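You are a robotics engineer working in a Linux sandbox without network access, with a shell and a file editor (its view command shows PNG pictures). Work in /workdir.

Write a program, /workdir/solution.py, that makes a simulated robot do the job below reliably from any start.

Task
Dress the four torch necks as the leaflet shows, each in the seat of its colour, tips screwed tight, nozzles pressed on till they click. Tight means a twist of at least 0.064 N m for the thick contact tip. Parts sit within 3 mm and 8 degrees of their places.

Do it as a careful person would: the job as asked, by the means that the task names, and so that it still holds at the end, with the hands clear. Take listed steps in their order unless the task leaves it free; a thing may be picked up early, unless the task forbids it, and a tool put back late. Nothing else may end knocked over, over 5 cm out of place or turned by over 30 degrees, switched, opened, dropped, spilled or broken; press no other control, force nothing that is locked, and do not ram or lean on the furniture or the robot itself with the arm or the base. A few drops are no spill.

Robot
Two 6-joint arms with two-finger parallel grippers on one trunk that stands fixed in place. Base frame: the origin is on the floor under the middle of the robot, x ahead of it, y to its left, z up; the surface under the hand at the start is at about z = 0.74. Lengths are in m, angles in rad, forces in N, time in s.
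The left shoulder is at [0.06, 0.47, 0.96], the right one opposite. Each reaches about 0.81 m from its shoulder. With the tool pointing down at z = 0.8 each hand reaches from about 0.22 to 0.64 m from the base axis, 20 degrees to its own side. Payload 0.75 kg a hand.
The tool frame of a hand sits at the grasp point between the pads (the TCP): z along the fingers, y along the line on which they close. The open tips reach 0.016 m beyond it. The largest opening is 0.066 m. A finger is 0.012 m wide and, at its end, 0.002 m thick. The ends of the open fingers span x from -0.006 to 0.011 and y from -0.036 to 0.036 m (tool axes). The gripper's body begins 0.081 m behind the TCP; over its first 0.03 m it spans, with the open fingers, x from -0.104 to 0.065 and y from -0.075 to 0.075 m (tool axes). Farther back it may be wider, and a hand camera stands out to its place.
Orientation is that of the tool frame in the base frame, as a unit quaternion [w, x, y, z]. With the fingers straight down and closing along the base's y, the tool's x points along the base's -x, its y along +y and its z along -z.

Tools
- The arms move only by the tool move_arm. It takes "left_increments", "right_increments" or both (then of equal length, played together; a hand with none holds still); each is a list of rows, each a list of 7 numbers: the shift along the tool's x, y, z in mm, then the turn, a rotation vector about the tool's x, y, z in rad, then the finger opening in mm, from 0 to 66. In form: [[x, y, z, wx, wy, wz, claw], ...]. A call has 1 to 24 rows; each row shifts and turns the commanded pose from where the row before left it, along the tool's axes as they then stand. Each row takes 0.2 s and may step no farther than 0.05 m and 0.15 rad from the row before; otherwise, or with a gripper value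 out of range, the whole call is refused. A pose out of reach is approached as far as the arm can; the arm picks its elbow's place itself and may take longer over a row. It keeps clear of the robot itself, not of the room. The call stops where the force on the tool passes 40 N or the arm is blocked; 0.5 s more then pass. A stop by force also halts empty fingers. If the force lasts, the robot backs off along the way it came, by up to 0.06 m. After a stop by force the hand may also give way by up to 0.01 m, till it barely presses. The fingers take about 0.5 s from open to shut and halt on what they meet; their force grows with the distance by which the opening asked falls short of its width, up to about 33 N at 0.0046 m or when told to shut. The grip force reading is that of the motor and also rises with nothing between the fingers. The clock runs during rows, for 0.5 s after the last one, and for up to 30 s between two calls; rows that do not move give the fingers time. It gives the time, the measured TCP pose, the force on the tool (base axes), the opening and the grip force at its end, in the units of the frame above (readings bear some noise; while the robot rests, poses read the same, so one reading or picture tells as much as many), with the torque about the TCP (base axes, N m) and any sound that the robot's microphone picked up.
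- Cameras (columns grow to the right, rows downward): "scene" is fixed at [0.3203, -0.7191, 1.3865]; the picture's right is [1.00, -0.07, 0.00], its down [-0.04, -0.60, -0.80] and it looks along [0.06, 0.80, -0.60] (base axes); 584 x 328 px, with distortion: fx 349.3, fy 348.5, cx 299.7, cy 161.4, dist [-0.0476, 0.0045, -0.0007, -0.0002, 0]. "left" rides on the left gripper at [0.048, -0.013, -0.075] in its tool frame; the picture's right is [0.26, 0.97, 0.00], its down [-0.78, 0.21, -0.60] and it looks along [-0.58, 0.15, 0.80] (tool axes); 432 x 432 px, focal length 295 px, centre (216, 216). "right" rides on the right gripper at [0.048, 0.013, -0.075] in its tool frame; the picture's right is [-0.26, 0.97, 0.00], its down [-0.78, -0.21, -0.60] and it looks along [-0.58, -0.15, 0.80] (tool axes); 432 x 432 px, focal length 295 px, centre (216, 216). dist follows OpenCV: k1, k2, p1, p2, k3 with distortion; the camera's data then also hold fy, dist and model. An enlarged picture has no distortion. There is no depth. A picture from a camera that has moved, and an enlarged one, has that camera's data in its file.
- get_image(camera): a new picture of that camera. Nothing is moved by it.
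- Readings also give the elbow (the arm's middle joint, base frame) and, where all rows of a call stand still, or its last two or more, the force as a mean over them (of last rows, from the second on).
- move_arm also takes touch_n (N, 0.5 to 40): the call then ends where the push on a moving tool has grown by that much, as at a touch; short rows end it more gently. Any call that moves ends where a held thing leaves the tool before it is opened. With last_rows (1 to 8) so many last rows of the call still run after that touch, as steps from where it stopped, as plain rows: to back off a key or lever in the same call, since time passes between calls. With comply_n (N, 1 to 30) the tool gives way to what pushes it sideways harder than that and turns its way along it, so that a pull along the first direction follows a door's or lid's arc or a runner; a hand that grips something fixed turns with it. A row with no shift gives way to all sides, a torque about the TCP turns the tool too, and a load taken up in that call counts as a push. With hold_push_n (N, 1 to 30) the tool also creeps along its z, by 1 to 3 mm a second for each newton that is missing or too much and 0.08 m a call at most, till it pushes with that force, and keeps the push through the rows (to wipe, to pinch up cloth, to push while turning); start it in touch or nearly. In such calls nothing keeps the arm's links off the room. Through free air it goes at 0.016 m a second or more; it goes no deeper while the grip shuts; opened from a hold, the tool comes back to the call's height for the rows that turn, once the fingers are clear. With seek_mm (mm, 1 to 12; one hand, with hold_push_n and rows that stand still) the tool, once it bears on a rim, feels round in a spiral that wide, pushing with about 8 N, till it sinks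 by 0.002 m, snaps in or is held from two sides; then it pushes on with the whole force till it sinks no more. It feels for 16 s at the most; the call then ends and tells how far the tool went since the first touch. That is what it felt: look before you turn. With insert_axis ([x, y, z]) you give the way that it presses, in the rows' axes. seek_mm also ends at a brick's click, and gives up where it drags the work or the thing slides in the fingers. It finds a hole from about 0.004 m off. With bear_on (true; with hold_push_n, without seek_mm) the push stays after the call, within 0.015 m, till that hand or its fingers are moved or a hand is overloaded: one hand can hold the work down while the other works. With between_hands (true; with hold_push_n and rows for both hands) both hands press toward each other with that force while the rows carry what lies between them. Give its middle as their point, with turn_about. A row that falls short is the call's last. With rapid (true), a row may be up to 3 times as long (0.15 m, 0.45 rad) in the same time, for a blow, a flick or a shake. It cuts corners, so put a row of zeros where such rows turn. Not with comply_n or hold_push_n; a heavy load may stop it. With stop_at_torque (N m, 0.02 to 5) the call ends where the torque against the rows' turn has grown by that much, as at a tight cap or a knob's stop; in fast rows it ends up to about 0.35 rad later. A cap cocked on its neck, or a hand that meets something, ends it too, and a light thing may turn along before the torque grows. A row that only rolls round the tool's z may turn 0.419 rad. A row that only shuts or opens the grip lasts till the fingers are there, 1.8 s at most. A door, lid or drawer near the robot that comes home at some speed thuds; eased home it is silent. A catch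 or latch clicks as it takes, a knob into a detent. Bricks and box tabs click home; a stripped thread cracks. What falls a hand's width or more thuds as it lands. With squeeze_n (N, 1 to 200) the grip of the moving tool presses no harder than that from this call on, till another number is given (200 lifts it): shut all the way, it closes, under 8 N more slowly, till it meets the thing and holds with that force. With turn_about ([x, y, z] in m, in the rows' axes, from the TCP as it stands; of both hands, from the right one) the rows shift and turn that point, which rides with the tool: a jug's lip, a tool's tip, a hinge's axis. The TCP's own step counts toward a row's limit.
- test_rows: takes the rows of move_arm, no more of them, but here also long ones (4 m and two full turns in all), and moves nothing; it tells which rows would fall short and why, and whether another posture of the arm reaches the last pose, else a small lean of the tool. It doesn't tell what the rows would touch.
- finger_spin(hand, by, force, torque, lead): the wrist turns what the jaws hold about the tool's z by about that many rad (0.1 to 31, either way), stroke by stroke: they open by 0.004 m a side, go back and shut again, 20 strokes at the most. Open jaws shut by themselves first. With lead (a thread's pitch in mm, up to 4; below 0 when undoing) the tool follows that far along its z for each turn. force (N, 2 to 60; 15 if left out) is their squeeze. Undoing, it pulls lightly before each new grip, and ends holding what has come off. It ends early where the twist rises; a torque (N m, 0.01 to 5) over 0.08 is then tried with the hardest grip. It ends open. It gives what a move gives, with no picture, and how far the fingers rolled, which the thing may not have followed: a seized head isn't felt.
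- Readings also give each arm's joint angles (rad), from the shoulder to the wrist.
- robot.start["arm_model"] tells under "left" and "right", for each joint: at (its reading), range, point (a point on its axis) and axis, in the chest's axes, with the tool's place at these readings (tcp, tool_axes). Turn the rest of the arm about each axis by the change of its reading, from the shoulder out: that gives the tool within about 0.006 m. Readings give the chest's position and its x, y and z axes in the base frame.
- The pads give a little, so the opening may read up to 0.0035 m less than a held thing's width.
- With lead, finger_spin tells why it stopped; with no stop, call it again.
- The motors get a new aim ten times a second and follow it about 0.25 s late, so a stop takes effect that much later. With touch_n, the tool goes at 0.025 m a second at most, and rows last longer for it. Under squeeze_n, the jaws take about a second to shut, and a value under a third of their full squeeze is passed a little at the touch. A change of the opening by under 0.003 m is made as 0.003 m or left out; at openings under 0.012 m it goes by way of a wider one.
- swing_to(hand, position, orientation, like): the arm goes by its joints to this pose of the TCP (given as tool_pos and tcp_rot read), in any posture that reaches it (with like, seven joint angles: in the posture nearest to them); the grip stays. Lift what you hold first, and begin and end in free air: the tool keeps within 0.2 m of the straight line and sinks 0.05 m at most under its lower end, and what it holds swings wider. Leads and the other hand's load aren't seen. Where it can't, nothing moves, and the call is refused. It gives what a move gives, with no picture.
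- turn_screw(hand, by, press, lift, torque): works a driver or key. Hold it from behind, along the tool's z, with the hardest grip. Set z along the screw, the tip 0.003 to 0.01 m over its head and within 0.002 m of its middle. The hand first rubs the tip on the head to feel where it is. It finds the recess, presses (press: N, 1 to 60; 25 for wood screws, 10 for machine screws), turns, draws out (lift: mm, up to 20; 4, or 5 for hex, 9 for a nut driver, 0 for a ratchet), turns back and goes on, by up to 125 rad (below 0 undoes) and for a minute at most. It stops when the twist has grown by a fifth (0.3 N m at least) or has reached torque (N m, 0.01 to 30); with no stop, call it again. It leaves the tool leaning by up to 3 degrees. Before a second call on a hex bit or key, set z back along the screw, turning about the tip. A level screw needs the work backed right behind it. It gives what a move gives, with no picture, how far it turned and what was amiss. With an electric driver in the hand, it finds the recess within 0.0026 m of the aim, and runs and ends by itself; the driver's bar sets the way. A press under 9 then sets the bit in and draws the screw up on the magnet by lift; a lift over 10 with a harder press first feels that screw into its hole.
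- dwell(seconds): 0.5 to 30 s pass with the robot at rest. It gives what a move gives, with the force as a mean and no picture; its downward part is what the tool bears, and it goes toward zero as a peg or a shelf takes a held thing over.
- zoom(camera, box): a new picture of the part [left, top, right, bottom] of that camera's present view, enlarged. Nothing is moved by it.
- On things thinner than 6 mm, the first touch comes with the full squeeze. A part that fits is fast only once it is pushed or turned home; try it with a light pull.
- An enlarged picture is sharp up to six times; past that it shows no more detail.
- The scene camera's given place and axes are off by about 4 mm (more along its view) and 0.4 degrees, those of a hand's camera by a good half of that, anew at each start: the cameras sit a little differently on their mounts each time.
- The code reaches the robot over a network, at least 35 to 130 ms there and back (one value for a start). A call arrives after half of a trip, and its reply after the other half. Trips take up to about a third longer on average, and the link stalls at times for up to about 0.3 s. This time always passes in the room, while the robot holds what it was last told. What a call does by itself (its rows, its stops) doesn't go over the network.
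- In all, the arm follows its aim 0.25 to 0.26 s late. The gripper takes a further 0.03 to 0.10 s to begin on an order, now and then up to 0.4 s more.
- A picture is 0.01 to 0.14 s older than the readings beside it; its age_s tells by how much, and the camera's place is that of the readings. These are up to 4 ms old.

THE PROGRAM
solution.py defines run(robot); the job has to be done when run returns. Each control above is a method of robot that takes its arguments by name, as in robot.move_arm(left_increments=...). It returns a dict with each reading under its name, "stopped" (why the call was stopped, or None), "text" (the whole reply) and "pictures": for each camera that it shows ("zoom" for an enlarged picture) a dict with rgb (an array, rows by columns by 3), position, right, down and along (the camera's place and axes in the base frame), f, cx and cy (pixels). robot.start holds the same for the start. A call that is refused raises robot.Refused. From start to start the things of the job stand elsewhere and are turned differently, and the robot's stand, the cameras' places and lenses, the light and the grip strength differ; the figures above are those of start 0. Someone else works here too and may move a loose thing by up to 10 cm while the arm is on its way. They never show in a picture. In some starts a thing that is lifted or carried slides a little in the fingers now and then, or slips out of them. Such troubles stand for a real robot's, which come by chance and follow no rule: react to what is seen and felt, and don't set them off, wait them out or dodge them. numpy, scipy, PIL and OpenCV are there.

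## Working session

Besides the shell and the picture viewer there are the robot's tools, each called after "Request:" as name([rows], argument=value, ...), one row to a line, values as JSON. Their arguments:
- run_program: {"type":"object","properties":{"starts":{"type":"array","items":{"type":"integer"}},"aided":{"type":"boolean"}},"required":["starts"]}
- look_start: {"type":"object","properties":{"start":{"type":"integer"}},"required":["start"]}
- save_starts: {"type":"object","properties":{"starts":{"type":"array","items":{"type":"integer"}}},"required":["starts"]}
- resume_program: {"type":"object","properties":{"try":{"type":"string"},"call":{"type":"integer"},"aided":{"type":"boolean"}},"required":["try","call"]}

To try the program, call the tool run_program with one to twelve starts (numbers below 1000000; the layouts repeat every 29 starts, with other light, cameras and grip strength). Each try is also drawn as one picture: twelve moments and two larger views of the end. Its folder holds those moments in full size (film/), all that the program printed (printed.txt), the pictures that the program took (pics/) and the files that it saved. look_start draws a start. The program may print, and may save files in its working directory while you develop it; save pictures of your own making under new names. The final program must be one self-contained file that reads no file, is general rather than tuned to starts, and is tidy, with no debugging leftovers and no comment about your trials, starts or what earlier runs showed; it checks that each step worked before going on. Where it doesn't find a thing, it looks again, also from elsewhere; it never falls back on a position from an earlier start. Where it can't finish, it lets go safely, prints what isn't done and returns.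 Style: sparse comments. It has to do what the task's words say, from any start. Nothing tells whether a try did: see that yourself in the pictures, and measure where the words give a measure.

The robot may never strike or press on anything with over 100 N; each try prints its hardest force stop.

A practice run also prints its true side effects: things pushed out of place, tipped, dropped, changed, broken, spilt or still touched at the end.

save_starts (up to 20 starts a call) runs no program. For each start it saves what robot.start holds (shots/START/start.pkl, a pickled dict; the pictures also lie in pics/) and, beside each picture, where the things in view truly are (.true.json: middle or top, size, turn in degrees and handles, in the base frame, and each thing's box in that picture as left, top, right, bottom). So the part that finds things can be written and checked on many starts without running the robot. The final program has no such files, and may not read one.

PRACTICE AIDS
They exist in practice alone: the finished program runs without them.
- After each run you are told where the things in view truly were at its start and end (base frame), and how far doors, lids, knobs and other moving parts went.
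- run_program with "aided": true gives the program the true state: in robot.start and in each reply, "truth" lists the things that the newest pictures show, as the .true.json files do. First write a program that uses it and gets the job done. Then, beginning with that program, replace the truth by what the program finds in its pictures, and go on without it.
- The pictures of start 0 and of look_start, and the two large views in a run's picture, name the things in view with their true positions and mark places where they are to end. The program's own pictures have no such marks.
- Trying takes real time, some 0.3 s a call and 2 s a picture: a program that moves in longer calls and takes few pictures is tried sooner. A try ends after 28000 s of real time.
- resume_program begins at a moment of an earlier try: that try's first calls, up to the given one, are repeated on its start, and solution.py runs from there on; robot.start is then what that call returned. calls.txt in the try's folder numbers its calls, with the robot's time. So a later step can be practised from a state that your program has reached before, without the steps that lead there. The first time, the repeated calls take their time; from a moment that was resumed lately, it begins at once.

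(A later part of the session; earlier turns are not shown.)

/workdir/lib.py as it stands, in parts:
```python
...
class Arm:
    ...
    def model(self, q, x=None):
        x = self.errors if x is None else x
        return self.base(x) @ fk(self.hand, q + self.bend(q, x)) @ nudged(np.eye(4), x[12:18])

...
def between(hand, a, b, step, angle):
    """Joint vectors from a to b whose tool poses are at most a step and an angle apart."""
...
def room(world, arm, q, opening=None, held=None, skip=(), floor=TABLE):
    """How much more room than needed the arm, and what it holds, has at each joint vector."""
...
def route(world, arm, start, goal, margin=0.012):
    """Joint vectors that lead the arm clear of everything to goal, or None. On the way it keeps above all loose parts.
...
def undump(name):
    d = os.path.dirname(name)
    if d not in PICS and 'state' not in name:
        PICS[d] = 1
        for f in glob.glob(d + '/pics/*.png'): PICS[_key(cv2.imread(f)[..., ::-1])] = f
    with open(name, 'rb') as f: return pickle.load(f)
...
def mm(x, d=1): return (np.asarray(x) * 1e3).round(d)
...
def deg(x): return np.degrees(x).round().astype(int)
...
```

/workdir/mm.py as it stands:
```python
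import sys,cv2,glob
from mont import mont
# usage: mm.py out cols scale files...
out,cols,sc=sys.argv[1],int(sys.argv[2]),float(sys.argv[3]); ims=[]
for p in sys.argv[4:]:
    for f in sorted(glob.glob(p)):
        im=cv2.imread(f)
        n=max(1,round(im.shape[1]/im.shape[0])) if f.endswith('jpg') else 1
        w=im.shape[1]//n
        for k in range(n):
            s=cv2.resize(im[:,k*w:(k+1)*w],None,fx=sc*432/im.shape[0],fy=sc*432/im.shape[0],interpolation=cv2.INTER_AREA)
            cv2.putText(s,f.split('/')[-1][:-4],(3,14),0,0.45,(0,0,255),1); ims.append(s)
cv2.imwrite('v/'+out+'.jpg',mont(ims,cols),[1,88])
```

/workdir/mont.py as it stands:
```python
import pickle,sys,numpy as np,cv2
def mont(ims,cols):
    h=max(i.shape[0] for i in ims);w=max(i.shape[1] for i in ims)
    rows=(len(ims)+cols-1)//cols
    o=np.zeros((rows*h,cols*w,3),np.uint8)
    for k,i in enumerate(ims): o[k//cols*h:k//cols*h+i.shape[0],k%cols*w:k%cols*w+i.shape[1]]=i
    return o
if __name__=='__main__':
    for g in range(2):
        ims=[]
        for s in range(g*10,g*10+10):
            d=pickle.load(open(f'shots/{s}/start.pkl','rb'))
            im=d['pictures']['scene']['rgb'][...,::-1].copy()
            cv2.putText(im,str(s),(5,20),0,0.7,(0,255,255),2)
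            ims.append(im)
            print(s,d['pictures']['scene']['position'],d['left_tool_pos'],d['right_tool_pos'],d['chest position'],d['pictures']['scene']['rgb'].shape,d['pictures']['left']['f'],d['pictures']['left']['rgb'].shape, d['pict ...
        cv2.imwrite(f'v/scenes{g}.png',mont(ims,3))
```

```bash
cd /workdir && R=runs/055_start67; awk -F'[# ]' '$2>=1407 && $2<=1442' $R/moves.txt | cut -c1-170 | head -30;  awk -F'[# ]' '$2>=1400 && $2<=1460' $R/notes.txt | cut -c1-150; ls $R | grep "^f14" | grep jpg; sed -n 1,110p src/shapes.py | grep -n "NOZZLE =\|TIP =\|RING =\|DIFFUSER =\|NECK =" -A3 | cut -c1-150
```

```text
#1408 2700.1 r n21 p [-72.1 -23.3 816.2] q [ 42.5  26.2 111.7 -56.   28.1   3.8] F [-1.5, -2.4, 2.2] M [0.04, 0.01, 0.07] op 0.0195 0.1  
#1410 2701.6 r n2 p [-71.9 -24.1 816.3] q [ 42.4  26.2 111.7 -55.9  28.3   3.7] F [-2.5, -2.8, 1.4] M [0.01, 0.04, 0.08] op 0.0 25.9 {'squeeze_n': 200} 
#1411 2702.8 r n3 p [-59.1 -26.4 791.8] q [ 41.8  31.5 107.8 -56.6  30.    7.5] F [-4.4, -2.2, 1.1] M [0.02, -0.01, 0.06] op 0.0 25.6  
#1412 2703.7 r n2 p [-58.7 -26.  791.7] q [ 41.8  31.6 107.5 -56.2  30.2   7.3] F [-2.9, -4.3, 1.7] M [-0.01, -0.01, -0.05] op 0.0 26.2  
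#1413 2704.7 r n2 p [-58.6 -24.  791.3] q [ 42.   31.8 107.3 -56.3  30.2   7.3] F [-3.5, -4.0, 1.1] M [0.05, -0.05, -0.01] op 0.0 25.5  
#1414 2705.8 r n3 p [-50.9 -24.7 780.5] q [ 41.1  33.9 106.2 -58.7  28.9   9.3] F [-2.7, -2.0, 3.2] M [-0.03, 0.03, 0.01] op 0.0 25.9  
#1415 2708.2 r n9 p [-64.3 -23.6 781.3] q [ 41.8  32.  110.3 -64.5  26.   12.7] F [4.2, 3.2, -0.6] M [-0.04, 0.0, 0.0] op 0.0 25.9  
#1416 2709.7 r n5 p [-66.5 -23.4 816.1] q [ 41.9  26.8 110.2 -53.4  28.6   0.4] F [0.0, -0.1, -4.5] M [0.06, -0.05, 0.03] op 0.0 25.9  
#1417 2715.3 r n24 p [ 36.3  -7.4 983.1] q [31.5 28.4 68.3 -8.4 59.3 89.1] F [-8.0, -3.8, -1.5] M [-0.02, -0.06, 0.07] op 0.0659 0.0  
#1418 2718.8 r n15 p [ 89.4  -4.3 972.6] q [ 24.3  43.2  43.6   8.9  71.  149.9] F [-9.2, -4.8, -1.4] M [-0.02, 0.09, 0.08] op 0.0659 0.0  
#1420 2721.2 r n9 p [-155.1    6.9  990.5] q [ 35.4   5.9  98.7  19.9  63.2 102.4] F [5.3, 2.3, 0.6] M [-0.04, 0.07, -0.01] op 0.0659 0.0  
#1422 2723.7 r n9 p [-137.4 -236.6  984.1] q [ -3.6  -0.4 107.8  22.8  79.3  65.6] F [6.0, 0.5, 0.6] M [-0.1, -0.07, -0.07] op 0.0659 0.1  
#1424 2726.1 r n9 p [  98.2 -251.1  975.8] q [ -2.8  31.9  63.2  20.5  69.5 119.2] F [-9.0, -0.5, -0.6] M [0.02, 0.05, 0.1] op 0.0659 0.0  
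#1426 2730.6 r n19 p [-246.7 -293.  1049.9] q [ -0.1 -27.8 118.4   0.2  87.8   0.2] F [3.2, -1.2, 1.9] M [0.05, 0.03, -0.08] op 0.0659 0.1  
#1427 2734.7 l n18 p [-166.   263.5  974. ] q [-57.5  37.8  52.   14.7 104.   65.2] F [-5.7, 8.8, -2.8] M [-0.06, 0.01, 0.07] op 0.0659 0.1  
#1429 2737.2 l n9 p [ 51.5 313.8 975. ] q [-39.3  41.3  49.4  23.8  69.5 119.5] F [-9.2, 7.1, -1.9] M [-0.01, -0.03, 0.03] op 0.0659 0.0  
#1431 2772.4 l n23 p [-250.   654.4 1050.8] q [  0.7 -28.1 118.5  -1.1  88.1   1.3] F [2.9, -0.1, 2.5] M [0.03, -0.1, -0.06] op 0.0659 0.0  
#1432 2778.1 r n24 p [-51.  -98.6 946.1] q [ 11.5   5.3 124.9 -89.1 -28.4  10.5] F [-0.8, -0.4, 1.3] M [-0.02, -0.05, -0.09] op 0.02 0.1  
#1433 2780.1 r n7 p [-70.4 -60.1 803.9] q [ 16.8  27.  122.1 -77.5 -29.3 -13.4] F [-3.3, -2.3, 3.3] M [0.07, 0.02, 0.07] op 0.02 0.0  
#1435 2781.6 r n2 p [-70.  -59.8 803.9] q [ 16.9  27.1 122.1 -76.8 -29.2 -14.1] F [-2.4, -1.3, 1.6] M [-0.05, -0.02, 0.03] op 0.0 26.1 {'squeeze_n': 200} 
#1436 2782.9 r n4 p [-58.5 -45.4 792.2] q [ 19.6  30.3 120.2 -65.8 -27.1 -20. ] F [-3.6, -1.5, 2.9] M [0.06, 0.03, 0.01] op 0.0 25.8  
#1437 2783.9 r n2 p [-57.5 -45.4 792.4] q [ 19.5  30.3 120.  -66.1 -27.  -19.9] F [-4.5, -0.6, 2.4] M [-0.04, -0.05, -0.02] op 0.0 25.5  
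#1438 2785.1 r n3 p [-51.6 -37.8 781.4] q [ 20.5  32.9 117.8 -64.6 -26.4 -20.5] F [-4.6, -2.0, 1.6] M [0.05, -0.03, 0.03] op 0.0 26.5  
#1439 2787.2 r n8 p [-67.5 -34.7 782.5] q [ 20.5  32.1 119.7 -66.9 -28.9 -21.8] F [2.0, 1.6, -3.4] M [-0.01, -0.06, 0.01] op 0.0 25.9  
#1440 2788.8 r n5 p [-66.  -35.8 819.1] q [ 20.5  25.8 120.1 -77.1 -26.8  -9.3] F [4.0, 2.3, -3.7] M [0.02, -0.04, 0.01] op 0.0 26.0  
#1441 2794.3 r n24 p [  68.4  -60.9 1083.3] q [  13.    23.6   63.5 -145.6  -60.9  -73. ] F [-7.3, -1.3, -2.4] M [0.06, 0.04, -0.03] op 0.0659 0.1  
#1442 2795.9 r n5 p [ 83.6 -57.7 966.1] q [  13.    35.1   63.6 -145.4  -60.2  -73.3] F [0.5, 0.1, 1.7] M [-0.05, 0.09, -0.02] op 0.0659 0.2  
#1403 2662   letgo [  0.  36. 847.] err [-1.4 -0.2  1.2] op 0.0265 clicks 3
#1407 2665   locate target 1.00/53 [0.  0.8 0.3]
#1407 2665   confirm nozzle 0.87/494 proud 0.41 home True
#1407 2665 DRAG nozzle [-55. -28. 754.] right cost 2.8 tilt 34 az 0 op 0 skew 0.0 q [ 40  33 108 -61  26   8] from [-43. -28. 767.] to [-58. -28. 764.
#1409 2700   table nozzle 0.92/209 [  4.1   0.4 -72.9]
#1430 2737 SURVEY [('n', -53, -28)] leaflet [152.  33.]
#1430 2737 DRAG nozzle [-53. -28. 754.] right cost 2.9 tilt 47 az 60 op 0 skew 0.0 q [ 20  33 117 -70 -28 -18] from [-47. -28. 770.] to [-62. -27. 767
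#1434 2780   table nozzle 0.63/214 [  5.6  -1.8 -60.5]
#1456 2819 SURVEY [('n', -49, -29)] leaflet [152.  33.]
#1456 2819 DRAG nozzle [-49. -29. 754.] right cost 2.9 tilt 53 az 45 op 0 skew 0.0 q [ 22  32 125 -33 -31 -12] from [-44. -45. 772.] to [-72. -41. 769
#1460 2859   table nozzle 0.92/194 [-4.4  0.6 74.9]
f1407_confirm.jpg
f1407_locate.jpg
f1409_table92.jpg
f1434_table62.jpg
f1460_table91.jpg
f1485_table94.jpg
98:NECK = Shape("neck", [(0, 0, None), (7, 0, None), (7, 19.9, None), (14, 19.9, ANY), (14, 26.9, ANY), (12, 29, ANY),
99-                      (12, 79, None), (14, 79, ANY), (14, 85, ANY), (10.5, 85, WARM), (10.5, 110.5, WARM),
100-                      (9, 112, WARM), (6.72, 112, WARM), (6.72, 133, WARM), (5.7, 134, WARM), (0, 134, None)],
101-             [(11, 0, 20), (14, 20, 28), (12, 28, 79), (14, 79, 85), (10.5, 85, 112), (6.8, 112, 134)],
--
104:RING = Shape("ring", [(11.8, 0, WARM), (14.5, 0, WARM), (15, 0.5, WARM), (15, 9.5, WARM), (14.5, 10, WARM),
105-                      (11.8, 10, None), (11, 9.2, WARM), (11, 0.8, WARM)], [(15, 0, 10)])
106:DIFFUSER = Shape("diffuser", [(8, 0, ANY), (9.7, 0, ANY), (10.1, 0.4, ANY), (10.1, 18.7, BRIGHT), (9.7, 19.1, BRIGHT),
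107-                              (8, 19.1, None), (7.2, 18.3, BRIGHT), (7.2, 0.8, None)], [(10.1, 0, 19)],
108-                 [(10.1, 18.75, 1, 0, BRIGHT), (7.4, 18.5, -1, 0, BRIGHT)])
109:TIP = Shape("tip", [(0, 0, None), (3.15, 0, WARM), (4, 1.6, None), (3.7, 2.2, WARM), (3.7, 8.5, None), (6, 8.5, WARM),
110-                    (6, 26.7, WARM), (3.5, 34.5, WARM), (0, 34.5, None)], [(4, 0, 8.5), (6, 8.5, 28), (5, 28, 34.5)])
```

```bash
cd /workdir && grep -n "FINGER\b\|FINGER =\|def gripper_shell\|BALLS\|FINGER_SHELL" src/*.py | head -20; sed -n '/^FINGER =/,/^def behind_fingers/p' src/view.py src/kin.py src/shapes.py | head -70; grep -n "NOZZLE = \|TIP = \|RING = \|DIFFUSER = \|NECK = " -A2 src/shapes.py src/parts.py | cut -c1-160
```

```text
src/arm.py:105:        view.blocked = view.covered([finger_corners(view.opening, side, FINGER[:4]) for side in (-1, 1)])
src/plan.py:19:    beyond = np.maximum(apply(T, BALLS[:, :3])[..., ::2] - DECK_EDGE, 0)
src/plan.py:20:    return (P[..., 0] > 0.17).all(-1) & (np.linalg.norm(beyond, axis=-1) > BALLS[:, 3]).all(-1)
src/plan.py:208:    R, fingers = aim(side, tilt, roll), np.vstack([FINGER_SHELL, FINGER_SHELL * (1, -1, 1)])
src/shapes.py:116:FINGER = 1e-3 * np.array([(16, -1.6, 8.4, 0, 2.2), (-20, -14, 17, 3.4, 18.5), (-38, -25, 27, 5.2, 27),
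src/shapes.py:122:BALLS = 1e-3 * np.array([(0, -27, -88, 89), (0, 27, -88, 89), (0, -33, -31, 67), (0, 33, -31, 67), (-94, 0, -123, 63)])
src/shapes.py:126:def finger_corners(opening, side, sections=FINGER):
src/shapes.py:132:    return np.vstack([finger_corners(opening, side, FINGER[:2]) for side in (-1, 1)])
src/shapes.py:156:        x0, x1, y0, y1 = (np.interp(-z, -FINGER[:, 0], FINGER[:, k]) for k in (1, 2, 3, 4))
src/shapes.py:164:FINGER_SHELL = finger_shell()
src/shapes.py:169:def gripper_shell(hand, opening):
src/shapes.py:171:    finger = FINGER_SHELL + opening / 2 * EY
FINGER = 1e-3 * np.array([(16, -1.6, 8.4, 0, 2.2), (-20, -14, 17, 3.4, 18.5), (-38, -25, 27, 5.2, 27),
                          (-52, -29, 30, 6.5, 28), (-70, -21, 21, 7, 28)])
# Boxes of the right gripper's body: slide, camera, bracket, wrist.
BODY = 1e-3 * np.array([[(-25, -76, -100), (25, 76, -70)], [(25, 0, -92), (62, 27, -68)],
                        [(-105, -26, -130), (-25, 26, -81)], [(-36, -32, -215), (28, 32, -100)]])
# Balls round the gripper (centre, radius) that are to stay off the front edge (x, z) of the robot's deck.
BALLS = 1e-3 * np.array([(0, -27, -88, 89), (0, 27, -88, 89), (0, -33, -31, 67), (0, 33, -31, 67), (-94, 0, -123, 63)])
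DECK_EDGE = (0.146, 0.823)


def finger_corners(opening, side, sections=FINGER):
    return np.array([(x, side * (opening / 2 + y), z)
                     for z, x0, x1, y0, y1 in sections for x in (x0, x1) for y in (y0, y1)])


def fingertips(opening):
    return np.vstack([finger_corners(opening, side, FINGER[:2]) for side in (-1, 1)])


def finger_edges(opening):
    E, ends = [], 1e-3 * np.array([(8, 0, 16.1), (-1.2, 0, 16.1), (-21.1, 5.4, -40), (8.9, 3.4, 14), (16, 17.5, -20)])
    for s in (-1, 1):
        a, b, c, d, e = ends * (1, s, 1) + (0, s * opening / 2, 0)
        E += [line_edge(a, b, (0, -s, 1), DARK, 8), line_edge(b, c, (-1, -s, 0), DARK, 24),
              line_edge(d, e, (1, 0.3 * s, 0.5), DARK, 18)]
    return np.vstack(E)


def grid(*ranges):
    """Points on the faces of a box, given as (from, to, largest step) for each axis."""
    axes = [np.linspace(a, b, int(np.ceil(abs(b - a) / step)) + 1) for a, b, step in ranges]
    P = np.stack(np.meshgrid(*axes, indexing="ij"), -1)
    skin = np.ones(P.shape[:3], bool)
    skin[1:-1, 1:-1, 1:-1] = False
    return P[skin]


def finger_shell():
    P = []
    for z in 1e-3 * np.array([16, 13, 9, 5, 0, -6, -13, -20, -28, -36, -44, -52, -61]):
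        x0, x1, y0, y1 = (np.interp(-z, -FINGER[:, 0], FINGER[:, k]) for k in (1, 2, 3, 4))
        x0, x1 = min(x0, -0.004), max(x1, 0.011)
        step = 0.0052 if z > -0.001 else 0.011
        xs, ys = np.linspace(x0, x1, int((x1 - x0) / step) + 2), np.linspace(y0, y1, int((y1 - y0) / step) + 2)
        P += [(x, y, z) for x in xs for y in ys if x in (x0, x1) or y in (y0, y1)]
    return np.array(P)


FINGER_SHELL = finger_shell()
FINGER_PLANES = ConvexHull(finger_corners(0, 1)).equations
BODY_SHELL = np.vstack([grid(*[(a, b, 0.024 if lo[2] < -0.2 else 0.014) for a, b in zip(lo, hi)]) for lo, hi in BODY])


def gripper_shell(hand, opening):
    """Points on the gripper in the tool frame, and the room that each is to keep."""
    finger = FINGER_SHELL + opening / 2 * EY
    P = np.vstack([finger, finger * (1, -1, 1), BODY_SHELL * (1, 1 if hand == "right" else -1, 1)])
    return P, np.clip(0.03 * (0.016 - P[:, 2]), 0, 0.003)


def behind_fingers(X, eye, opening, margin=0.0006):
src/shapes.py:98:NECK = Shape("neck", [(0, 0, None), (7, 0, None), (7, 19.9, None), (14, 19.9, ANY), (14, 26.9, ANY), (12, 29, ANY),
src/shapes.py-99-                      (12, 79, None), (14, 79, ANY), (14, 85, ANY), (10.5, 85, WARM), (10.5, 110.5, WARM),
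src/shapes.py-100-                      (9, 112, WARM), (6.72, 112, WARM), (6.72, 133, WARM), (5.7, 134, WARM), (0, 134, None)],
--
src/shapes.py:104:RING = Shape("ring", [(11.8, 0, WARM), (14.5, 0, WARM), (15, 0.5, WARM), (15, 9.5, WARM), (14.5, 10, WARM),
src/shapes.py-105-                      (11.8, 10, None), (11, 9.2, WARM), (11, 0.8, WARM)], [(15, 0, 10)])
src/shapes.py:106:DIFFUSER = Shape("diffuser", [(8, 0, ANY), (9.7, 0, ANY), (10.1, 0.4, ANY), (10.1, 18.7, BRIGHT), (9.7, 19.1, BRIGHT),
src/shapes.py-107-                              (8, 19.1, None), (7.2, 18.3, BRIGHT), (7.2, 0.8, None)], [(10.1, 0, 19)],
src/shapes.py-108-                 [(10.1, 18.75, 1, 0, BRIGHT), (7.4, 18.5, -1, 0, BRIGHT)])
src/shapes.py:109:TIP = Shape("tip", [(0, 0, None), (3.15, 0, WARM), (4, 1.6, None), (3.7, 2.2, WARM), (3.7, 8.5, None), (6, 8.5, WARM),
src/shapes.py-110-                    (6, 26.7, WARM), (3.5, 34.5, WARM), (0, 34.5, None)], [(4, 0, 8.5), (6, 8.5, 28), (5, 28, 34.5)])
src/shapes.py:111:NOZZLE = Shape("nozzle", [(11.7, 0, None), (14, 0, ANY), (14, 46, WARM), (10, 67, WARM), (7.5, 67, None),
src/shapes.py-112-                          (10.9, 46, None), (10.9, 0.8, None)], [(14, 0, 52), (12.4, 52, 67)], [(14, 46, 0, -1, WARM)])
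src/shapes.py-113-
```

```bash
cd /workdir && R=runs/055_start67; python mm.py a 4 0.9 $R/f1409_table92.jpg $R/f1434_table62.jpg $R/f1460_table91.jpg $R/f1485_table94.jpg; ls $R/film | head -20
```

```text
00_0s.png
01_78s.png
02_275s.png
03_605s.png
04_1138s.png
05_1560s.png
06_2364s.png
07_3257s.png
08_4268s.png
09_4991s.png
10_5867s.png
11_6740s.png
```

View /workdir/v/a.jpg

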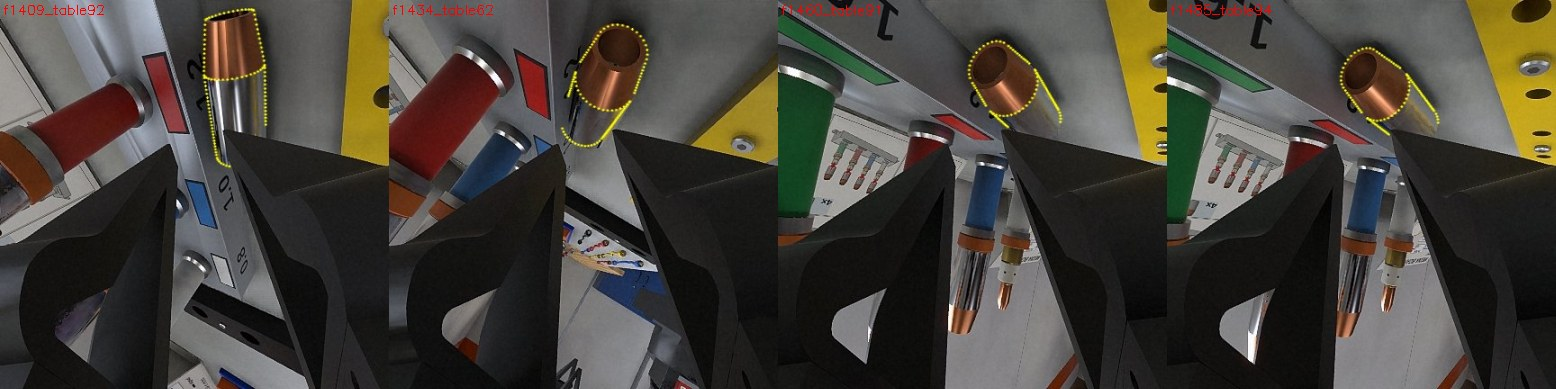

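```bash
cd /workdir && R=runs/055_start63; awk -F'[# ]' '$2>=256 && $2<=275' $R/moves.txt | cut -c1-175; awk -F'[# ]' '$2>=267 && $2<=290' $R/notes.txt | cut -c1-150; grep "SURVEY" runs/055_start67/notes.txt | head -4 | cut -c1-330; echo; R=runs/055_start59; grep -B3 -A2 "SETBACK" $R/notes.txt | cut -c1-200; grep -B3 -A2 "passed its" $R/moves.txt | cut -c1-175
```

```text
#256 507.4 l n5 p [  9.1 -29.9 852.8] q [-44.5  53.5  44.3   8.3  83.4 -82. ] F [-5.2, 5.1, -0.6] M [-0.07, -0.09, 0.03] op 0.0242 33.2  
#257 508.3 l n2 p [  9.2 -30.  852.7] q [-44.5  53.6  44.2   8.3  83.5 -82. ] F [-6.6, 6.2, 0.8] M [0.03, -0.05, 0.01] op 0.0242 33.3  
#258 509.7 l n4 p [ 10.4 -31.4 851.5] q [-44.5  53.5  44.5   8.2  82.6 -82.1] F [3.3, -1.6, 9.5] M [0.04, 0.25, -0.02] op 0.0242 33.0  
#259 515.8 l n2 p [  6.7 -27.2 833.8] q [-44.8  50.8  53.4   9.2  74.5 -82.8] F [-6.3, 5.9, -3.2] M [-0.1, -0.16, -0.07] op 0.0238 33.0 {'hold_push_n': 8, 'seek_mm': 3, 'inser
#260 516.8 l n2 p [  6.7 -27.3 833.8] q [-44.8  50.8  53.4   9.2  74.5 -82.8] F [-2.7, 3.6, -5.2] M [-0.05, -0.18, -0.05] op 0.0238 33.0  
#261 517.8 l n2 p [  5.8 -26.6 833.9] q [-44.8  50.7  53.4   9.4  74.8 -82.8] F [-3.0, 3.2, -0.7] M [-0.03, 0.0, 0.01] op 0.0378 0.0 {'squeeze_n': 200} 
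#262 519.8 l n7 p [ -0.2 -21.3 841.3] q [-44.9  50.8  51.9   9.3  79.1 -82.7] F [-1.7, 2.5, -32.8] M [0.56, -0.12, 0.17] op 0.0406 8.0  
#263 521.0 l n3 p [  1.6 -22.5 840.3] q [-44.8  51.   51.6   9.3  78.8 -82.8] F [-0.8, 1.0, 1.1] M [-0.14, -0.1, 0.01] op 0.0386 2.4  
#264 523.1 l n5 p [ -1.2 -20.3 842.6] q [-44.9  52.3  48.8   9.4  82.7 -82.9] F [3.8, -0.7, -36.6] M [0.29, -0.33, 0.17] op 0.0417 11.2  
#265 524.3 l n3 p [  0.8 -22.1 841.9] q [-44.9  52.5  48.5   9.3  82.2 -83.1] F [-1.2, 2.5, 0.1] M [0.02, 0.04, 0.12] op 0.0394 2.9  
#266 525.9 l n5 p [ -1.4 -21.2 843.5] q [-45.   54.4  44.5   9.4  86.7 -83.7] F [1.2, 1.1, -36.8] M [0.31, -0.33, 0.14] op 0.0417 11.2  
#267 527.1 l n3 p [  1.  -23.1 842.9] q [-45.   54.9  43.8   9.5  86.4 -83.9] F [-3.8, 5.2, 0.4] M [-0.18, -0.13, 0.01] op 0.039 2.3  
#268 528.9 l n6 p [ -3.1 -27.6 861.3] q [-45.6  57.7  34.8   9.5  95.1 -83.5] F [0.0, -0.3, -3.1] M [-0.11, -0.02, 0.05] op 0.0382 0.5  
#269 534.5 l n24 p [ 24.9 -56.8 923.8] q [-42.8  30.  105.4  10.2 -28.3 -19.7] F [5.3, -4.9, -4.1] M [-0.03, 0.08, 0.0] op 0.0573 0.1  
#270 536.3 l n6 p [-24.7  -7.5 829.2] q [-41.9  32.5 118.6  11.5 -33.1  -7.4] F [0.5, -1.3, 1.6] M [0.08, 0.1, 0.0] op 0.0573 0.1  
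#272 537.9 l n2 p [-23.4  -6.2 828.8] q [-41.8  32.6 118.6  10.9 -33.3  -7.2] F [1.5, -0.9, 1.0] M [-0.02, -0.02, 0.03] op 0.0452 0.1 {'squeeze_n': 200} 
#273 539.3 l n4 p [-14.3 -21.1 806.4] q [-42.5  37.4 113.5  10.9 -31.2  -7.8] F [-2.6, 3.9, 3.0] M [-0.04, -0.12, -0.07] op 0.0452 0.0  
#274 540.5 l n3 p [-12.1 -23.  808. ] q [-42.4  37.5 112.9  11.2 -31.   -8. ] F [-1.7, 3.6, 2.7] M [0.09, 0.01, 0.01] op 0.0452 0.0  
#275 541.6 l n3 p [ -3.2 -32.3 802.3] q [-42.6  39.7 109.6  11.2 -29.9  -7.9] F [-1.9, 3.7, 2.3] M [-0.05, -0.11, -0.01] op 0.0452 0.0  
#267 527 !! SETBACK the hand has met something < follow glide withdraw recover persist
#267 527 RECOVER
#268 529 PRESS red neck the red seat
#271 536   refit neck 0.79/464 [ 0.1 -0.4  0.5]
#278 547   letgo [  0. -36. 752.] err [ 0.7 -1.   1.4] op 0.0234 clicks 0
#282 550   locate target 0.72/176 [-1.   0.5  0.6]
#282 550   confirm red neck 0.76/783 proud -0.3 home True
#282 550 TAKE blue neck [-165.  245.  811.] left cost 0.0 tilt 25 az 55 op 33 skew 0.0 q [ -42    9  138   41   44 -129]
#285 557   refit neck 0.65/550 [-0.  -0.2  0. ]
#74 140 SURVEY [('r', -65, 133), ('r', -173, -85), ('r', -208, 170), ('r', -102, -212), ('n', -36, -304), ('n', -185, -276), ('n', -202, 2), ('n', -55, -28), ('d', 73, -120), ('d', 70, 29), ('d', -109, -137), ('d', 26, -248), ('t', -146, 129), ('t', 75, -42), ('t', -90, 336), ('t', -85, -45)] leaflet [152.  33.]
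#1376 2619 SURVEY [('n', -224, 10), ('n', -55, -28)] leaflet [152.  33.]
#1430 2737 SURVEY [('n', -53, -28)] leaflet [152.  33.]
#1456 2819 SURVEY [('n', -49, -29)] leaflet [152.  33.]

#160 287   table nozzle 0.83/252 [-2.1  0.5 -5.9]
#160 287 TAKE nozzle [  64. -113.  754.] right cost 1.8 tilt 24 az 80 op 39 skew 0.3 q [23 62 47 23 62 64]
#163 295   table nozzle 0.96/181 [-4.1 -1.  80.8]
#172 307 !! SETBACK the nozzle has slipped < send follow glide take relocate
#172 307   letgo [ 52. -82. 754.] err [-21.2 -11.2  34.3] op 0.0218 clicks 0
#174 311   width 26.5
--
#200 349   table nozzle 0.81/251 [ 4.8 -3.2 14.5]
#200 349 TAKE nozzle [  63. -114.  754.] right cost 1.8 tilt 18 az 57 op 39 skew 0.3 q [26 60 51 12 57 69]
#203 357   table nozzle 0.13/189 [  -2.8   -4.4 -307.1]
#203 357 !! SETBACK the nozzle is not where it was seen < lose refit reach_for take relocate
#203 357   width 26.8
#203 357 RECOVER
--
#1079 1694   locate target 0.81/252 [-0.2 -0.7  0.2]
#1079 1694   confirm tip 0.92/128 proud 0.26 home False
#1080 1696 TAKE tip [-113.  315.  746.] left cost 0.0 tilt 5 az -163 op 19 skew 0.0 q [-28  32 107  -1  44 140]
#1083 1706 !! SETBACK stopped in row 2 (left hand): the force on the tool passed its limit at 49 N (the readings are from after the stop); the commanded pose is now the measured one < send follow foll
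#1083 1706   travel missed [-28  27 106  -1  50 139] [-33  27 111 -10  30 124]
#1083 1706   width 10.8
--
#1613 2878   confirm nozzle 0.84/408 proud 0.09 home True
#1613 2878 TAKE nozzle [-216.  -32.  754.] right cost 0.0 tilt 5 az -60 op 35 skew 0.0 q [ 60  44  82  -5  59 121]
#1617 2892   table nozzle 0.14/251 [   7.8    5.8 -138.6]
#1617 2892 !! SETBACK the nozzle is not where it was seen < lose refit reach_for take fetch
#1617 2892   width 10.8
#1617 2892 RECOVER
#1080 1696.1 l n5 p [-50.9  25.7 914.4] q [-68.2  57.   58.3 -90.1 -75.4  66.1] F [4.3, -10.7, -2.1] M [0.09, -0.04, -0.09] op 0.0257 0.1  
#1081 1701.5 l n24 p [-14.4  17.7 958.7] q [-48.2  32.9  83.4 -53.2  -0.2 109.8] F [2.8, -2.3, -2.3] M [-0.03, -0.05, 0.06] op 0.0389 0.0  
#1082 1704.6 l n13 p [-110.1  251.3  783.6] q [-33.7  27.2 110.7  -9.2  29.7 125. ] F [-17.5, 12.8, 32.7] M [0.84, 0.23, 0.25] op 0.04 4.2  
#1083 1705.5 l n4 p [-110.   251.7  784.2] q [-33.5  27.1 110.7  -9.8  29.8 124.4] F [-2.0, 0.7, 6.0] M [0.14, 0.08, 0.17] op 0.0391 0.3  stopped in row 2 (left hand): the for
#1084 1707.1 l n5 p [-115.5  259.7  832.6] q [-33.   19.1 112.2  -8.1  35.5 123.4] F [4.1, -4.0, -2.3] M [-0.05, -0.05, -0.02] op 0.0389 0.0  
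#1085 1708.9 l n5 p [-113.6  315.2  799.3] q [-27.7  26.7 106.   -1.1  49.9 139.6] F [-5.2, 2.7, 1.0] M [-0.07, -0.04, 0.05] op 0.0389 0.1  
```

```bash
cd /workdir && R=runs/055_start65; grep -B14 -A3 "SETBACK the ring" $R/notes.txt | cut -c1-160 | head -48; echo;  R=runs/055_start64; grep -B4 -A3 "SETBACK the fingers" $R/notes.txt | cut -c1-160; echo; R=runs/055_start60; grep -B2 -A3 "SETBACK" $R/notes.txt | cut -c1-160
```

```text
#551 928   locate target 0.97/307 [-0.3  0.1 -0.1]
#560 938   sink [-0.8 -2.4 -0.5] F [-6.1, -6.5, 2.6] op 0.0288
#563 939   hand ring 0.96/260 [ 0.   0.  -0.1  1.2  0.7 -0.7] 
#563 939   locate target 0.95/304 [-0.2 -0.1  0. ]
#572 950   sink [ 0.3  0.6 -1.1] F [0.6, 1.7, 3.6] op 0.0288
#575 951   hand ring 0.96/262 [-0.  -0.   0.1 -0.   1.4  0. ] 
#575 951   locate target 0.95/305 [-0.4  0.1  0.1]
#583 960   sink [ 0.2  0.2 -2. ] F [-2.4, -3.3, 1.6] op 0.0288
#586 962   hand ring 0.96/260 [-0.  -0.  -0.  -0.3  0.1  0.2] 
#586 962   locate target 0.94/314 [ 0.3  0.2 -0.1]
#593 970   sink [ 0.8  1.5 -0. ] F [-3.2, -4.0, 3.0] op 0.0288
#596 971   hand ring 0.97/260 [ 0.  -0.   0.   1.2  4.4 -0.7] 
#596 971   locate target 0.96/304 [-0.1 -0.1  0.2]
#605 981   sink [-0.5 -0.4 -1.1] F [-2.2, -2.5, 2.6] op 0.0288
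#606 983 !! SETBACK the ring does not go onto the red seat < put next_part persist work run
#606 983 RECOVER
#607 983   hand ring 0.97/130 [-0.1 -0.   0.2 -1.3 -4.1  0.8] 
#607 983 PUT ring the red seat right az 20 q [ 49  50  56 -20  48  37]
--
#623 997   locate target 0.98/314 [-0.1 -0.   0.1]
#632 1007   sink [ 1.3  1.6 -1.4] F [-1.2, -2.0, 4.0] op 0.0288
#635 1009   hand ring 0.96/264 [ 0.  -0.  -0.   0.3  2.4 -0.2] 
#635 1009   locate target 0.97/294 [0.1 0.1 0. ]
#640 1015   sink [ 0.6  1.3 -1.2] F [-1.2, -1.1, 3.7] op 0.0288
#643 1016   hand ring 0.97/264 [ 0.  -0.   0.   0.9  1.1 -0.5] 
#643 1016   locate target 0.98/298 [-0.1  0.2  0.1]
#652 1027   sink [ 0.8  0.8 -1.9] F [-2.7, -3.6, 3.2] op 0.0288
#655 1028   hand ring 0.98/264 [-0.  -0.   0.  -0.2  0.3  0.1] 
#655 1028   locate target 0.98/301 [-0.1  0.   0. ]
#664 1038   sink [-0.2 -0.4 -2. ] F [1.6, 1.6, 4.1] op 0.0288
#667 1040   hand ring 0.97/264 [ 0.   0.  -0.  -0.3 -0.5  0.2] 
#667 1040   locate target 0.97/300 [0.  0.1 0.1]
#676 1050   sink [ 1.6  2.  -1.3] F [-4.7, -5.7, 3.7] op 0.0288
#677 1051 !! SETBACK the ring does not go onto the red seat < put next_part persist work run
#677 1051 RECOVER
#678 1051   hand ring 0.96/130 [-0.1 -0.   0.3  0.6 -2.5 -0.4] 
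#678 1051 PUT ring the red seat right az 80 q [ 39  52  50  23  54 -52]

#889 1509   locate target 0.86/249 [-0.8  0.4  0.5]
#889 1509   confirm tip 0.79/136 proud 1.01 home False
#940 1619   locate target 0.75/289 [-0.3  0.5  0.4]
#940 1619   confirm tip 0.75/130 proud 0.43 home False
#962 1662 !! SETBACK the fingers have missed the tip < stroke screw next_part persist work
#962 1662 RECOVER
#964 1664 SCREW the green seat
#967 1666   locate target 0.76/240 [-0.8  0.3  0.6]

#15 25   sight True 0/0.00 [1.4 5.8]
#17 29   sight True 0/0.00 [0.6 2.5]
#23 41 !! SETBACK the arm does not get there < travel turn_to look calibrate get_bearings
#23 41   travel missed [-75  48  55  47  88  93] [-76  47  64 -15  34  31]
#23 41 RECOVER
#30 53 mount left 2 0.815 [ 1.3  0.5 -1.1 -0.3  0.2 -1.7]
--
#38 65   sight True 0/0.00 [0.6 2.4]
#40 69   sight True 0/0.00 [1.6 7.8]
#45 78 !! SETBACK the arm does not get there < travel turn_to look calibrate get_bearings
#45 78   travel missed [-74  40  68  45  83  62] [-72  35  89 -12  22  11]
#45 78 RECOVER
#52 90 mount left 2 0.885 [ 1.3  0.5 -1.  -0.5 -0.2 -1.9]
```

```bash
cd /workdir && python - <<'E'
import glob,re
for R in sorted(glob.glob('runs/04[2-7]_*')+glob.glob('runs/055_*')):
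    try: L=open(R+'/notes.txt').read().splitlines()
    except: continue
    last=None;n=0;cnt={}
    for l in L:
        if ' TAKE ' in l: last=l;n+=1; k=re.search('neck|ring|diffuser|tip|nozzle',l)[0]; cnt[k]=cnt.get(k,0)+1
        if 'SETBACK' in l and ('left the tool' in l or 'has slipped' in l) and 'sink' not in l:
            print(R[5:],'take#',n,k,cnt[k],re.search(r'tilt \d+',last)[0],re.search(r'skew \S+',last)[0],l.split()[0],l.split()[1],re.search(r'row \d+|slipped',l)[0],l.split('<')[1][5:40])
E
```

```text
042_start15 take# 28 nozzle 5 tilt 10 skew 0.0 #1652 2804 row 6  follow glide take fetch
042_start29 take# 24 nozzle 3 tilt 5 skew 0.0 #1402 2708 row 5  follow glide take fetch
042_start30 take# 4 nozzle 2 tilt 20 skew 0.3 #173 315 slipped  follow glide take relocate
042_start33 take# 1 nozzle 1 tilt 0 skew 0.7 #83 158 row 5  follow glide take relocate
042_start36 take# 1 nozzle 1 tilt 28 skew -0.7 #97 213 slipped  follow travel set_down relocate
047_start35 take# 12 ring 4 tilt 20 skew 0.0 #430 701 row 19  follow travel put next_part
047_start39 take# 24 nozzle 4 tilt 23 skew 0.0 #1385 2742 row 5  follow glide take fetch
047_start43 take# 24 nozzle 5 tilt 22 skew 0.0 #1434 2719 row 7  follow glide take fetch
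055_start58 take# 24 nozzle 3 tilt 5 skew 0.0 #1408 2808 row 5  follow travel put next_part
055_start59 take# 4 nozzle 2 tilt 24 skew 0.3 #172 307 slipped  follow glide take relocate
055_start63 take# 22 nozzle 4 tilt 22 skew 0.0 #1453 2713 row 5  follow glide take fetch
055_start65 take# 1 nozzle 1 tilt 28 skew -0.7 #93 206 slipped  follow glide take relocate
055_start65 take# 26 tip 4 tilt 5 skew 0.0 #1444 2540 row 6  follow travel put next_part
055_start67 take# 23 nozzle 3 tilt 5 skew 0.0 #1323 2532 row 7  follow glide take fetch
055_start68 take# 17 tip 3 tilt 5 skew 0.0 #646 1041 row 6  follow travel put next_part
```

```bash
cd /workdir && cat > t1.py <<'E'
exec(open('off.py').read())
import glob
R='runs/055_start59'
f=[x for x in sorted(glob.glob(R+'/state*.pkl')) if int(x[-8:-4])<=1080][-1]; print(f)
j=undump(f); a=j.arms[0]; w=j.world
a.claw=39
start=np.radians([-68.2,57.,58.3,-90.1,-75.4,66.1]); goal=np.radians([-27.7,26.7,106.,-1.1,49.9,139.6])
path=route(w,a,start,goal); print(np.degrees(path).round(0))
last=start
for q in path:
    P=between(a.hand,last,q,0.045,0.14); last=q
    for p in P: print(mm(a.model(p)[:3,3],0),deg(p),mm(room(w,a,p),0))
E
python t1.py | tail -24; awk -F'[# ]' '$2>=1070 && $2<=1080' runs/055_start59/moves.txt | cut -c1-170
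```

```text
[   8.   18. 1054.] [-60  40  68 -72 -51  81] 30.0
[  15.   17. 1052.] [-58  39  70 -68 -46  84] 30.0
[  21.   18. 1048.] [-56  38  72 -64 -41  88] 30.0
[  25.   19. 1043.] [-55  37  74 -60 -37  91] 30.0
[  28.   22. 1035.] [-53  36  76 -57 -32  94] 30.0
[  30.   26. 1026.] [-51  35  78 -53 -27  97] 30.0
[  31.   32. 1015.] [-50  34  80 -49 -22 100] 30.0
[  30.   40. 1002.] [-48  33  82 -46 -17 103] 30.0
[ 16.  29. 986.] [-48  33  82 -46 -10 103] 30.0
[ -1.  20. 971.] [-48  33  82 -46  -3 103] 30.0
[-19.  13. 957.] [-48  33  82 -46   3 103] 30.0
[-38.   8. 944.] [-48  33  82 -46  10 103] 30.0
[-60.   4. 933.] [-48  33  82 -46  17 103] 30.0
[-58.  29. 921.] [-46  32  85 -41  20 107] 29.0
[-58.  55. 908.] [-44  31  87 -37  24 110] 26.0
[-59.  83. 896.] [-42  30  89 -32  27 114] 30.0
[-61. 112. 885.] [-40  28  92 -28  30 118] 26.0
[-64. 142. 874.] [-38  27  94 -23  34 121] 30.0
[-69. 174. 864.] [-36  26  96 -19  37 125] 30.0
[-75. 207. 856.] [-34  25  99 -14  40 129] 30.0
[-83. 240. 849.] [-32  23 101 -10  43 132] 30.0
[-91. 274. 843.] [-30  22 104  -6  47 136] 30.0
[-101.  309.  839.] [-28  21 106  -1  50 140] 30.0
[-114.  315.  799.] [-28  27 106  -1  50 140] 29.0
#1070 1681.7 l n2 p [ -8.4  35.6 898.5] q [-63.9  61.4  52.3 -89.8 -72.1  68.9] F [1.6, -4.0, -3.3] M [0.04, 0.1, -0.07] op 0.0257 0.1  
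#1071 1682.7 l n2 p [ -8.3  35.4 898.7] q [-63.9  61.2  52.6 -89.7 -71.8  68.6] F [0.5, -1.0, -2.3] M [0.08, -0.06, 0.03] op 0.0257 0.0  
#1072 1683.6 l n2 p [ -7.3  33.3 904.5] q [-63.9  61.3  51.5 -89.9 -72.   68.6] F [-0.8, 0.4, -2.8] M [0.04, 0.02, -0.01] op 0.0257 0.0  
#1073 1685.6 l n2 p [ -7.4  33.6 905.3] q [-63.9  61.1  51.7 -89.9 -72.   68.4] F [1.3, -0.8, 0.7] M [0.1, -0.06, -0.02] op 0.0113 10.6 {'squeeze_n': 12} 
#1074 1686.5 l n2 p [ -7.3  34.  905.3] q [-63.9  61.   51.8 -89.8 -72.   68.3] F [1.9, -3.3, -0.4] M [0.12, -0.02, -0.08] op 0.0108 32.8 {'squeeze_n': 200} 
#1075 1689.5 l n12 p [ -6.9  42.1 904.5] q [-49.   40.6  94.6 -10.6 -37.1  10.3] F [5.1, -6.2, -0.4] M [-0.1, -0.02, 0.12] op 0.0108 33.0  
#1076 1690.7 l n2 p [ -6.4  42.9 903.8] q [-48.8  40.6  94.7  -9.8 -37.2   9.6] F [3.6, -5.0, -2.5] M [0.04, -0.02, 0.0] op 0.0257 0.0 {'squeeze_n': 200} 
#1077 1693.8 l n13 p [ -7.6  35.6 906.6] q [-63.7  59.9  54.2 -88.6 -71.1  67.3] F [-4.7, 9.8, 1.8] M [-0.05, 0.01, -0.07] op 0.0257 0.0  
#1080 1696.1 l n5 p [-50.9  25.7 914.4] q [-68.2  57.   58.3 -90.1 -75.4  66.1] F [4.3, -10.7, -2.1] M [0.09, -0.04, -0.09] op 0.0257 0.1  
```

```bash
cd /workdir && sed -n '1080,1085p' runs/055_start59/calls.txt | cut -c1-250; grep -rl "short" --include=*.txt runs | head; grep -h "travel missed" runs/04[2-7]*/notes.txt runs/055*/notes.txt | cut -c1-120; python - <<'E'
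import glob,re,numpy as np
# calls of 24 rows that end near the straight wrist
n=0;m=0
for f in sorted(glob.glob('/workdir/runs/04[2-7]*/moves.txt')+glob.glob('/workdir/runs/055*/moves.txt')):
    L=[l for l in open(f) if l[0]=='#']
    for a,b in zip(L,L[1:]):
        if ' n24 ' in a:
            q=np.array(re.search(r'q \[(.*?)\]',a)[1].split(),float); n+=1
            if abs(q[4])<4: m+=1; print(f[14:26],a.split()[0],q[3:],end=' | ') if abs(q[4])<1 else 0
print(n,m)
E
```

```text
1080 1696.1 s move_arm
1081 1701.5 s move_arm
1082 1704.6 s move_arm
1083 1705.5 s move_arm
1084 1707.1 s move_arm
1085 1708.9 s move_arm
runs/028_start5/printed.txt
runs/019_start0/printed.txt
runs/028_start9/printed.txt
runs/039_start0/printed.txt
runs/055_start66/moves.txt
runs/028_start2/printed.txt
#1408 2808   travel missed [-37  30 115  -1 -57  -5] [-49  22 107  -3  38  41]
#1083 1706   travel missed [-28  27 106  -1  50 139] [-33  27 111 -10  30 124]
#23 41   travel missed [-75  48  55  47  88  93] [-76  47  64 -15  34  31]
#45 78   travel missed [-74  40  68  45  83  62] [-72  35  89 -12  22  11]
#1444 2540   travel missed [-38  37 115  -1 -70  -2] [ -33   20   77    3   65 -169]
#646 1041   travel missed [-45  35 117  -2 -64   2] [-64  34  85   2  47  -6]
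042_start29/ #75 [-69.4  -0.5 -43.5] | 042_start29/ #1458 [ 38.6  -0.9 -31.8] | 042_start36/ #1136 [ 13.6   0.8 -12.7] | 042_start42/ #1079 [  9.7  -0.6 -14.4] | 042_start42/ #1271 [-1.9 -0.9  3.9] | 042_start6/m #618 [ -5.5   0.8 -19.5] | 042_start6/m #1128 [-36.4  -0.2 105.1] | 042_start6/m #1378 [-3.2 -0.3 -6.4] | 042_start6/m #1429 [ 37.2  -0.4 -21.7] | 047_start31/ #511 [-15.1  -0.3   7. ] | 047_start32/ #894 [-38.6  -0.8  20.8] | 047_start37/ #74 [63.8 -0.7 39.6] | 047_start37/ #1443 [ 34.4   0.4 -41.6] | 047_start41/ #1448 [10.9  0.  -7.9] | 047_start41/ #2131 [ 22.7  -0.7 -16.9] | 047_start43/ #25 [ -2.    0.  145.7] | 047_start43/ #1187 [-40.9   0.5  20.8] | 047_start44/ #55 [-21.9  -0.4  39.8] | 047_start44/ #412 [-16.3  -0.8   9.6] | 047_start44/ #1181 [-40.   -0.9  26.3] | 047_start44/ #1419 [ 5.9 -0.8 79.8] | 047_start44/ #1597 [-63.5  -0.2 110.6] | 047_start46/ #1323 [-57.   -0.3  75.9] | 055_start48/ #75 [71.9 -0.9 39.3] | 055_start48/ #1115 [10.2 -0.4 63.6] | 055_start59/ #1081 [-53.2  -0.2 109.8] | 055_start60/ #1096 [-38.2  -0.6  19.5] | 055_start62/ #1485 [  9.1  -0.8 -12.5] | 055_start65/ #80 [70.9 -0.6 50.2] | 055_start65/ #930 [ 5.2 -0.9 -9.5] | 055_start66/ #128 [ 63.5  -0.3 -36.9] | 055_start66/ #1466 [-37.5  -0.9  19.4] | 055_start67/ #37 [-71.5  -0.9 -39. ] | 055_start67/ #889 [-16.   -0.1  14.6] | 055_start67/ #1450 [-69.8  -0.2 -41. ] | 055_start67/ #1748 [ 5.1  0.6 57.2] | 055_start67/ #2305 [  6.5   0.8 -34.6] | 4410 92
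```

```bash
cd /workdir && grep -h -B1 "short" runs/055_start66/moves.txt | cut -c1-420; grep -h "short" runs/028_start5/printed.txt runs/019_start0/printed.txt runs/039_start0/printed.txt | cut -c1-400 | head -5;  awk -F'[# ]' '$2>=18 && $2<=24' runs/055_start60/moves.txt | cut -c1-170; awk -F'[# ]' '$2>=1596 && $2<=1599' runs/047_start44/moves.txt | cut -c1-170
```

```text
#203 432.4 l n2 p [   0.2 -104.   820.1] q [-36.5  71.2  30.  -50.1  60.5  78.1] F [1.9, -1.9, -0.4] M [0.01, -0.09, -0.06] op 0.023 30.5 {'hold_push_n': 8, 'seek_mm': 3, 'insert_axis': [0.7810283966225452, 0.0016059086128430754, 0.6244934465042393]} 
    left hand out of reach, approached as far as the arm can: row 2 (row 2: joint 2 at its end (1 is at the shoulder); short by 0.0 m and 0.0 rad) | left joints allow a turn about the tool's z of: [1.571, -0.349]
TRAVEL None [-64.   1. 137.  94.  24. 145.] [-51.  11. 134.  39.  -1. 164.] ["left hand out of reach, approached as far as the arm can: row 6 (row 6: the arm can't take that pose from this posture; short by 0.005 m and 0.087 rad)"]
   >>  None | left hand out of reach, approached as far as the arm can: row 4 (row 4: joint 6 at its end (1 is at the shoulder); short by 0.006 m and 0.122 rad) stops so far: 2
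   >>  None | left hand out of reach, approached as far as the arm can: row 1 (row 1: joint 6 at its end (1 is at the shoulder); short by 0.003 m and 0.105 rad) stops so far: 2
[0.123 0.119 0.115 0.111 0.107 0.104 0.1   0.096 0.092 0.089 0.085 0.081 0.078 0.074 0.071 0.067 0.064 0.061 0.057 0.054 0.051 0.048 0.044] left hand would fall short: row 9, 10, 11, 12, 13, 14, 15, 16, 17, 18, 19, 20, 21, 22, 23 (row 9: the arm would meet the robot's body; short by 0.005 m and 0.0 rad; no clear posture reaches the last pose from here)
[0.108 0.104 0.1   0.096 0.092 0.088 0.084 0.08  0.076 0.072 0.068 0.064 0.06  0.056 0.052 0.048 0.044 0.04  0.036 0.032 0.028 0.024 0.02 ] right hand would fall short: row 1, 2, 3, 4, 5, 6, 7, 8, 9, 10, 11, 12, 13, 14, 15, 16, 17, 18, 19, 20, 21, 22, 23 (row 1: joint 6 at its end (1 is at the shoulder); short by 0.126 m and 1.082 rad; no clear posture reaches the last pose from here; it does with
#18 34.6 l n24 p [-234.1 -251.3  941.7] q [-75.8  46.2  69.2 -34.8 -10.6  13.5] F [0.8, -0.9, -1.0] M [-0.08, 0.02, 0.04] op 0.066 0.0  
#19 37.4 l n24 p [-293.  -202.1  855.1] q [-76.   46.6  64.4 -15.2  33.6  30.6] F [-2.1, 0.2, 5.5] M [-0.22, 0.29, 0.23] op 0.066 0.1  
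#20 38.2 l n4 p [-293.  -202.   854.9] q [-76.   46.6  64.3 -15.4  33.8  30.9] F [-1.9, -1.4, 5.9] M [-0.16, 0.26, 0.2] op 0.066 0.0  
#21 39.0 l n17 p [-293.  -202.   855.1] q [-76.   46.6  64.3 -15.1  33.7  30.6] F [-1.1, -1.2, 5.7] M [-0.18, 0.26, 0.2] op 0.066 0.1  
#22 39.8 l n17 p [-293.  -202.   855.1] q [-76.   46.6  64.3 -15.1  33.7  30.6] F [-0.7, -0.9, 5.8] M [-0.2, 0.2, 0.23] op 0.066 0.1  
#23 40.6 l n17 p [-293.  -202.   855.1] q [-76.   46.6  64.3 -15.1  33.7  30.6] F [-1.4, -0.5, 4.2] M [-0.17, 0.24, 0.2] op 0.066 0.1  
#24 46.0 l n24 p [-129.6  390.1 1064.9] q [-11.1 -18.2 108.5  -1.6  81.5   4.6] F [4.3, -0.5, 2.3] M [-0.04, -0.08, -0.08] op 0.066 0.2  
#1596 2870.2 r n7 p [   9.1 -161.   908. ] q [  16.6   52.2   69.3 -100.8  -79.1   62.8] F [8.3, 1.7, -4.2] M [0.0, 0.01, -0.12] op 0.0257 0.1  
#1597 2875.5 r n24 p [ 113.1 -243.5  882.8] q [ 24.4  36.   89.6 -63.5  -0.2 110.6] F [1.2, 1.6, -1.7] M [0.0, -0.05, 0.03] op 0.0547 0.1  
#1598 2878.7 r n12 p [-122.4 -287.3  787.9] q [ 29.6  25.7 111.5   3.3  40.2 117.5] F [4.4, 2.0, -2.8] M [0.0, -0.07, 0.11] op 0.0547 0.0  
#1599 2880.7 r n7 p [-154.5 -305.2  798.9] q [ 32.3  24.9 110.1  -4.6  54.  136.8] F [-4.3, -3.0, 0.5] M [0.07, -0.07, 0.04] op 0.0547 0.0  
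```

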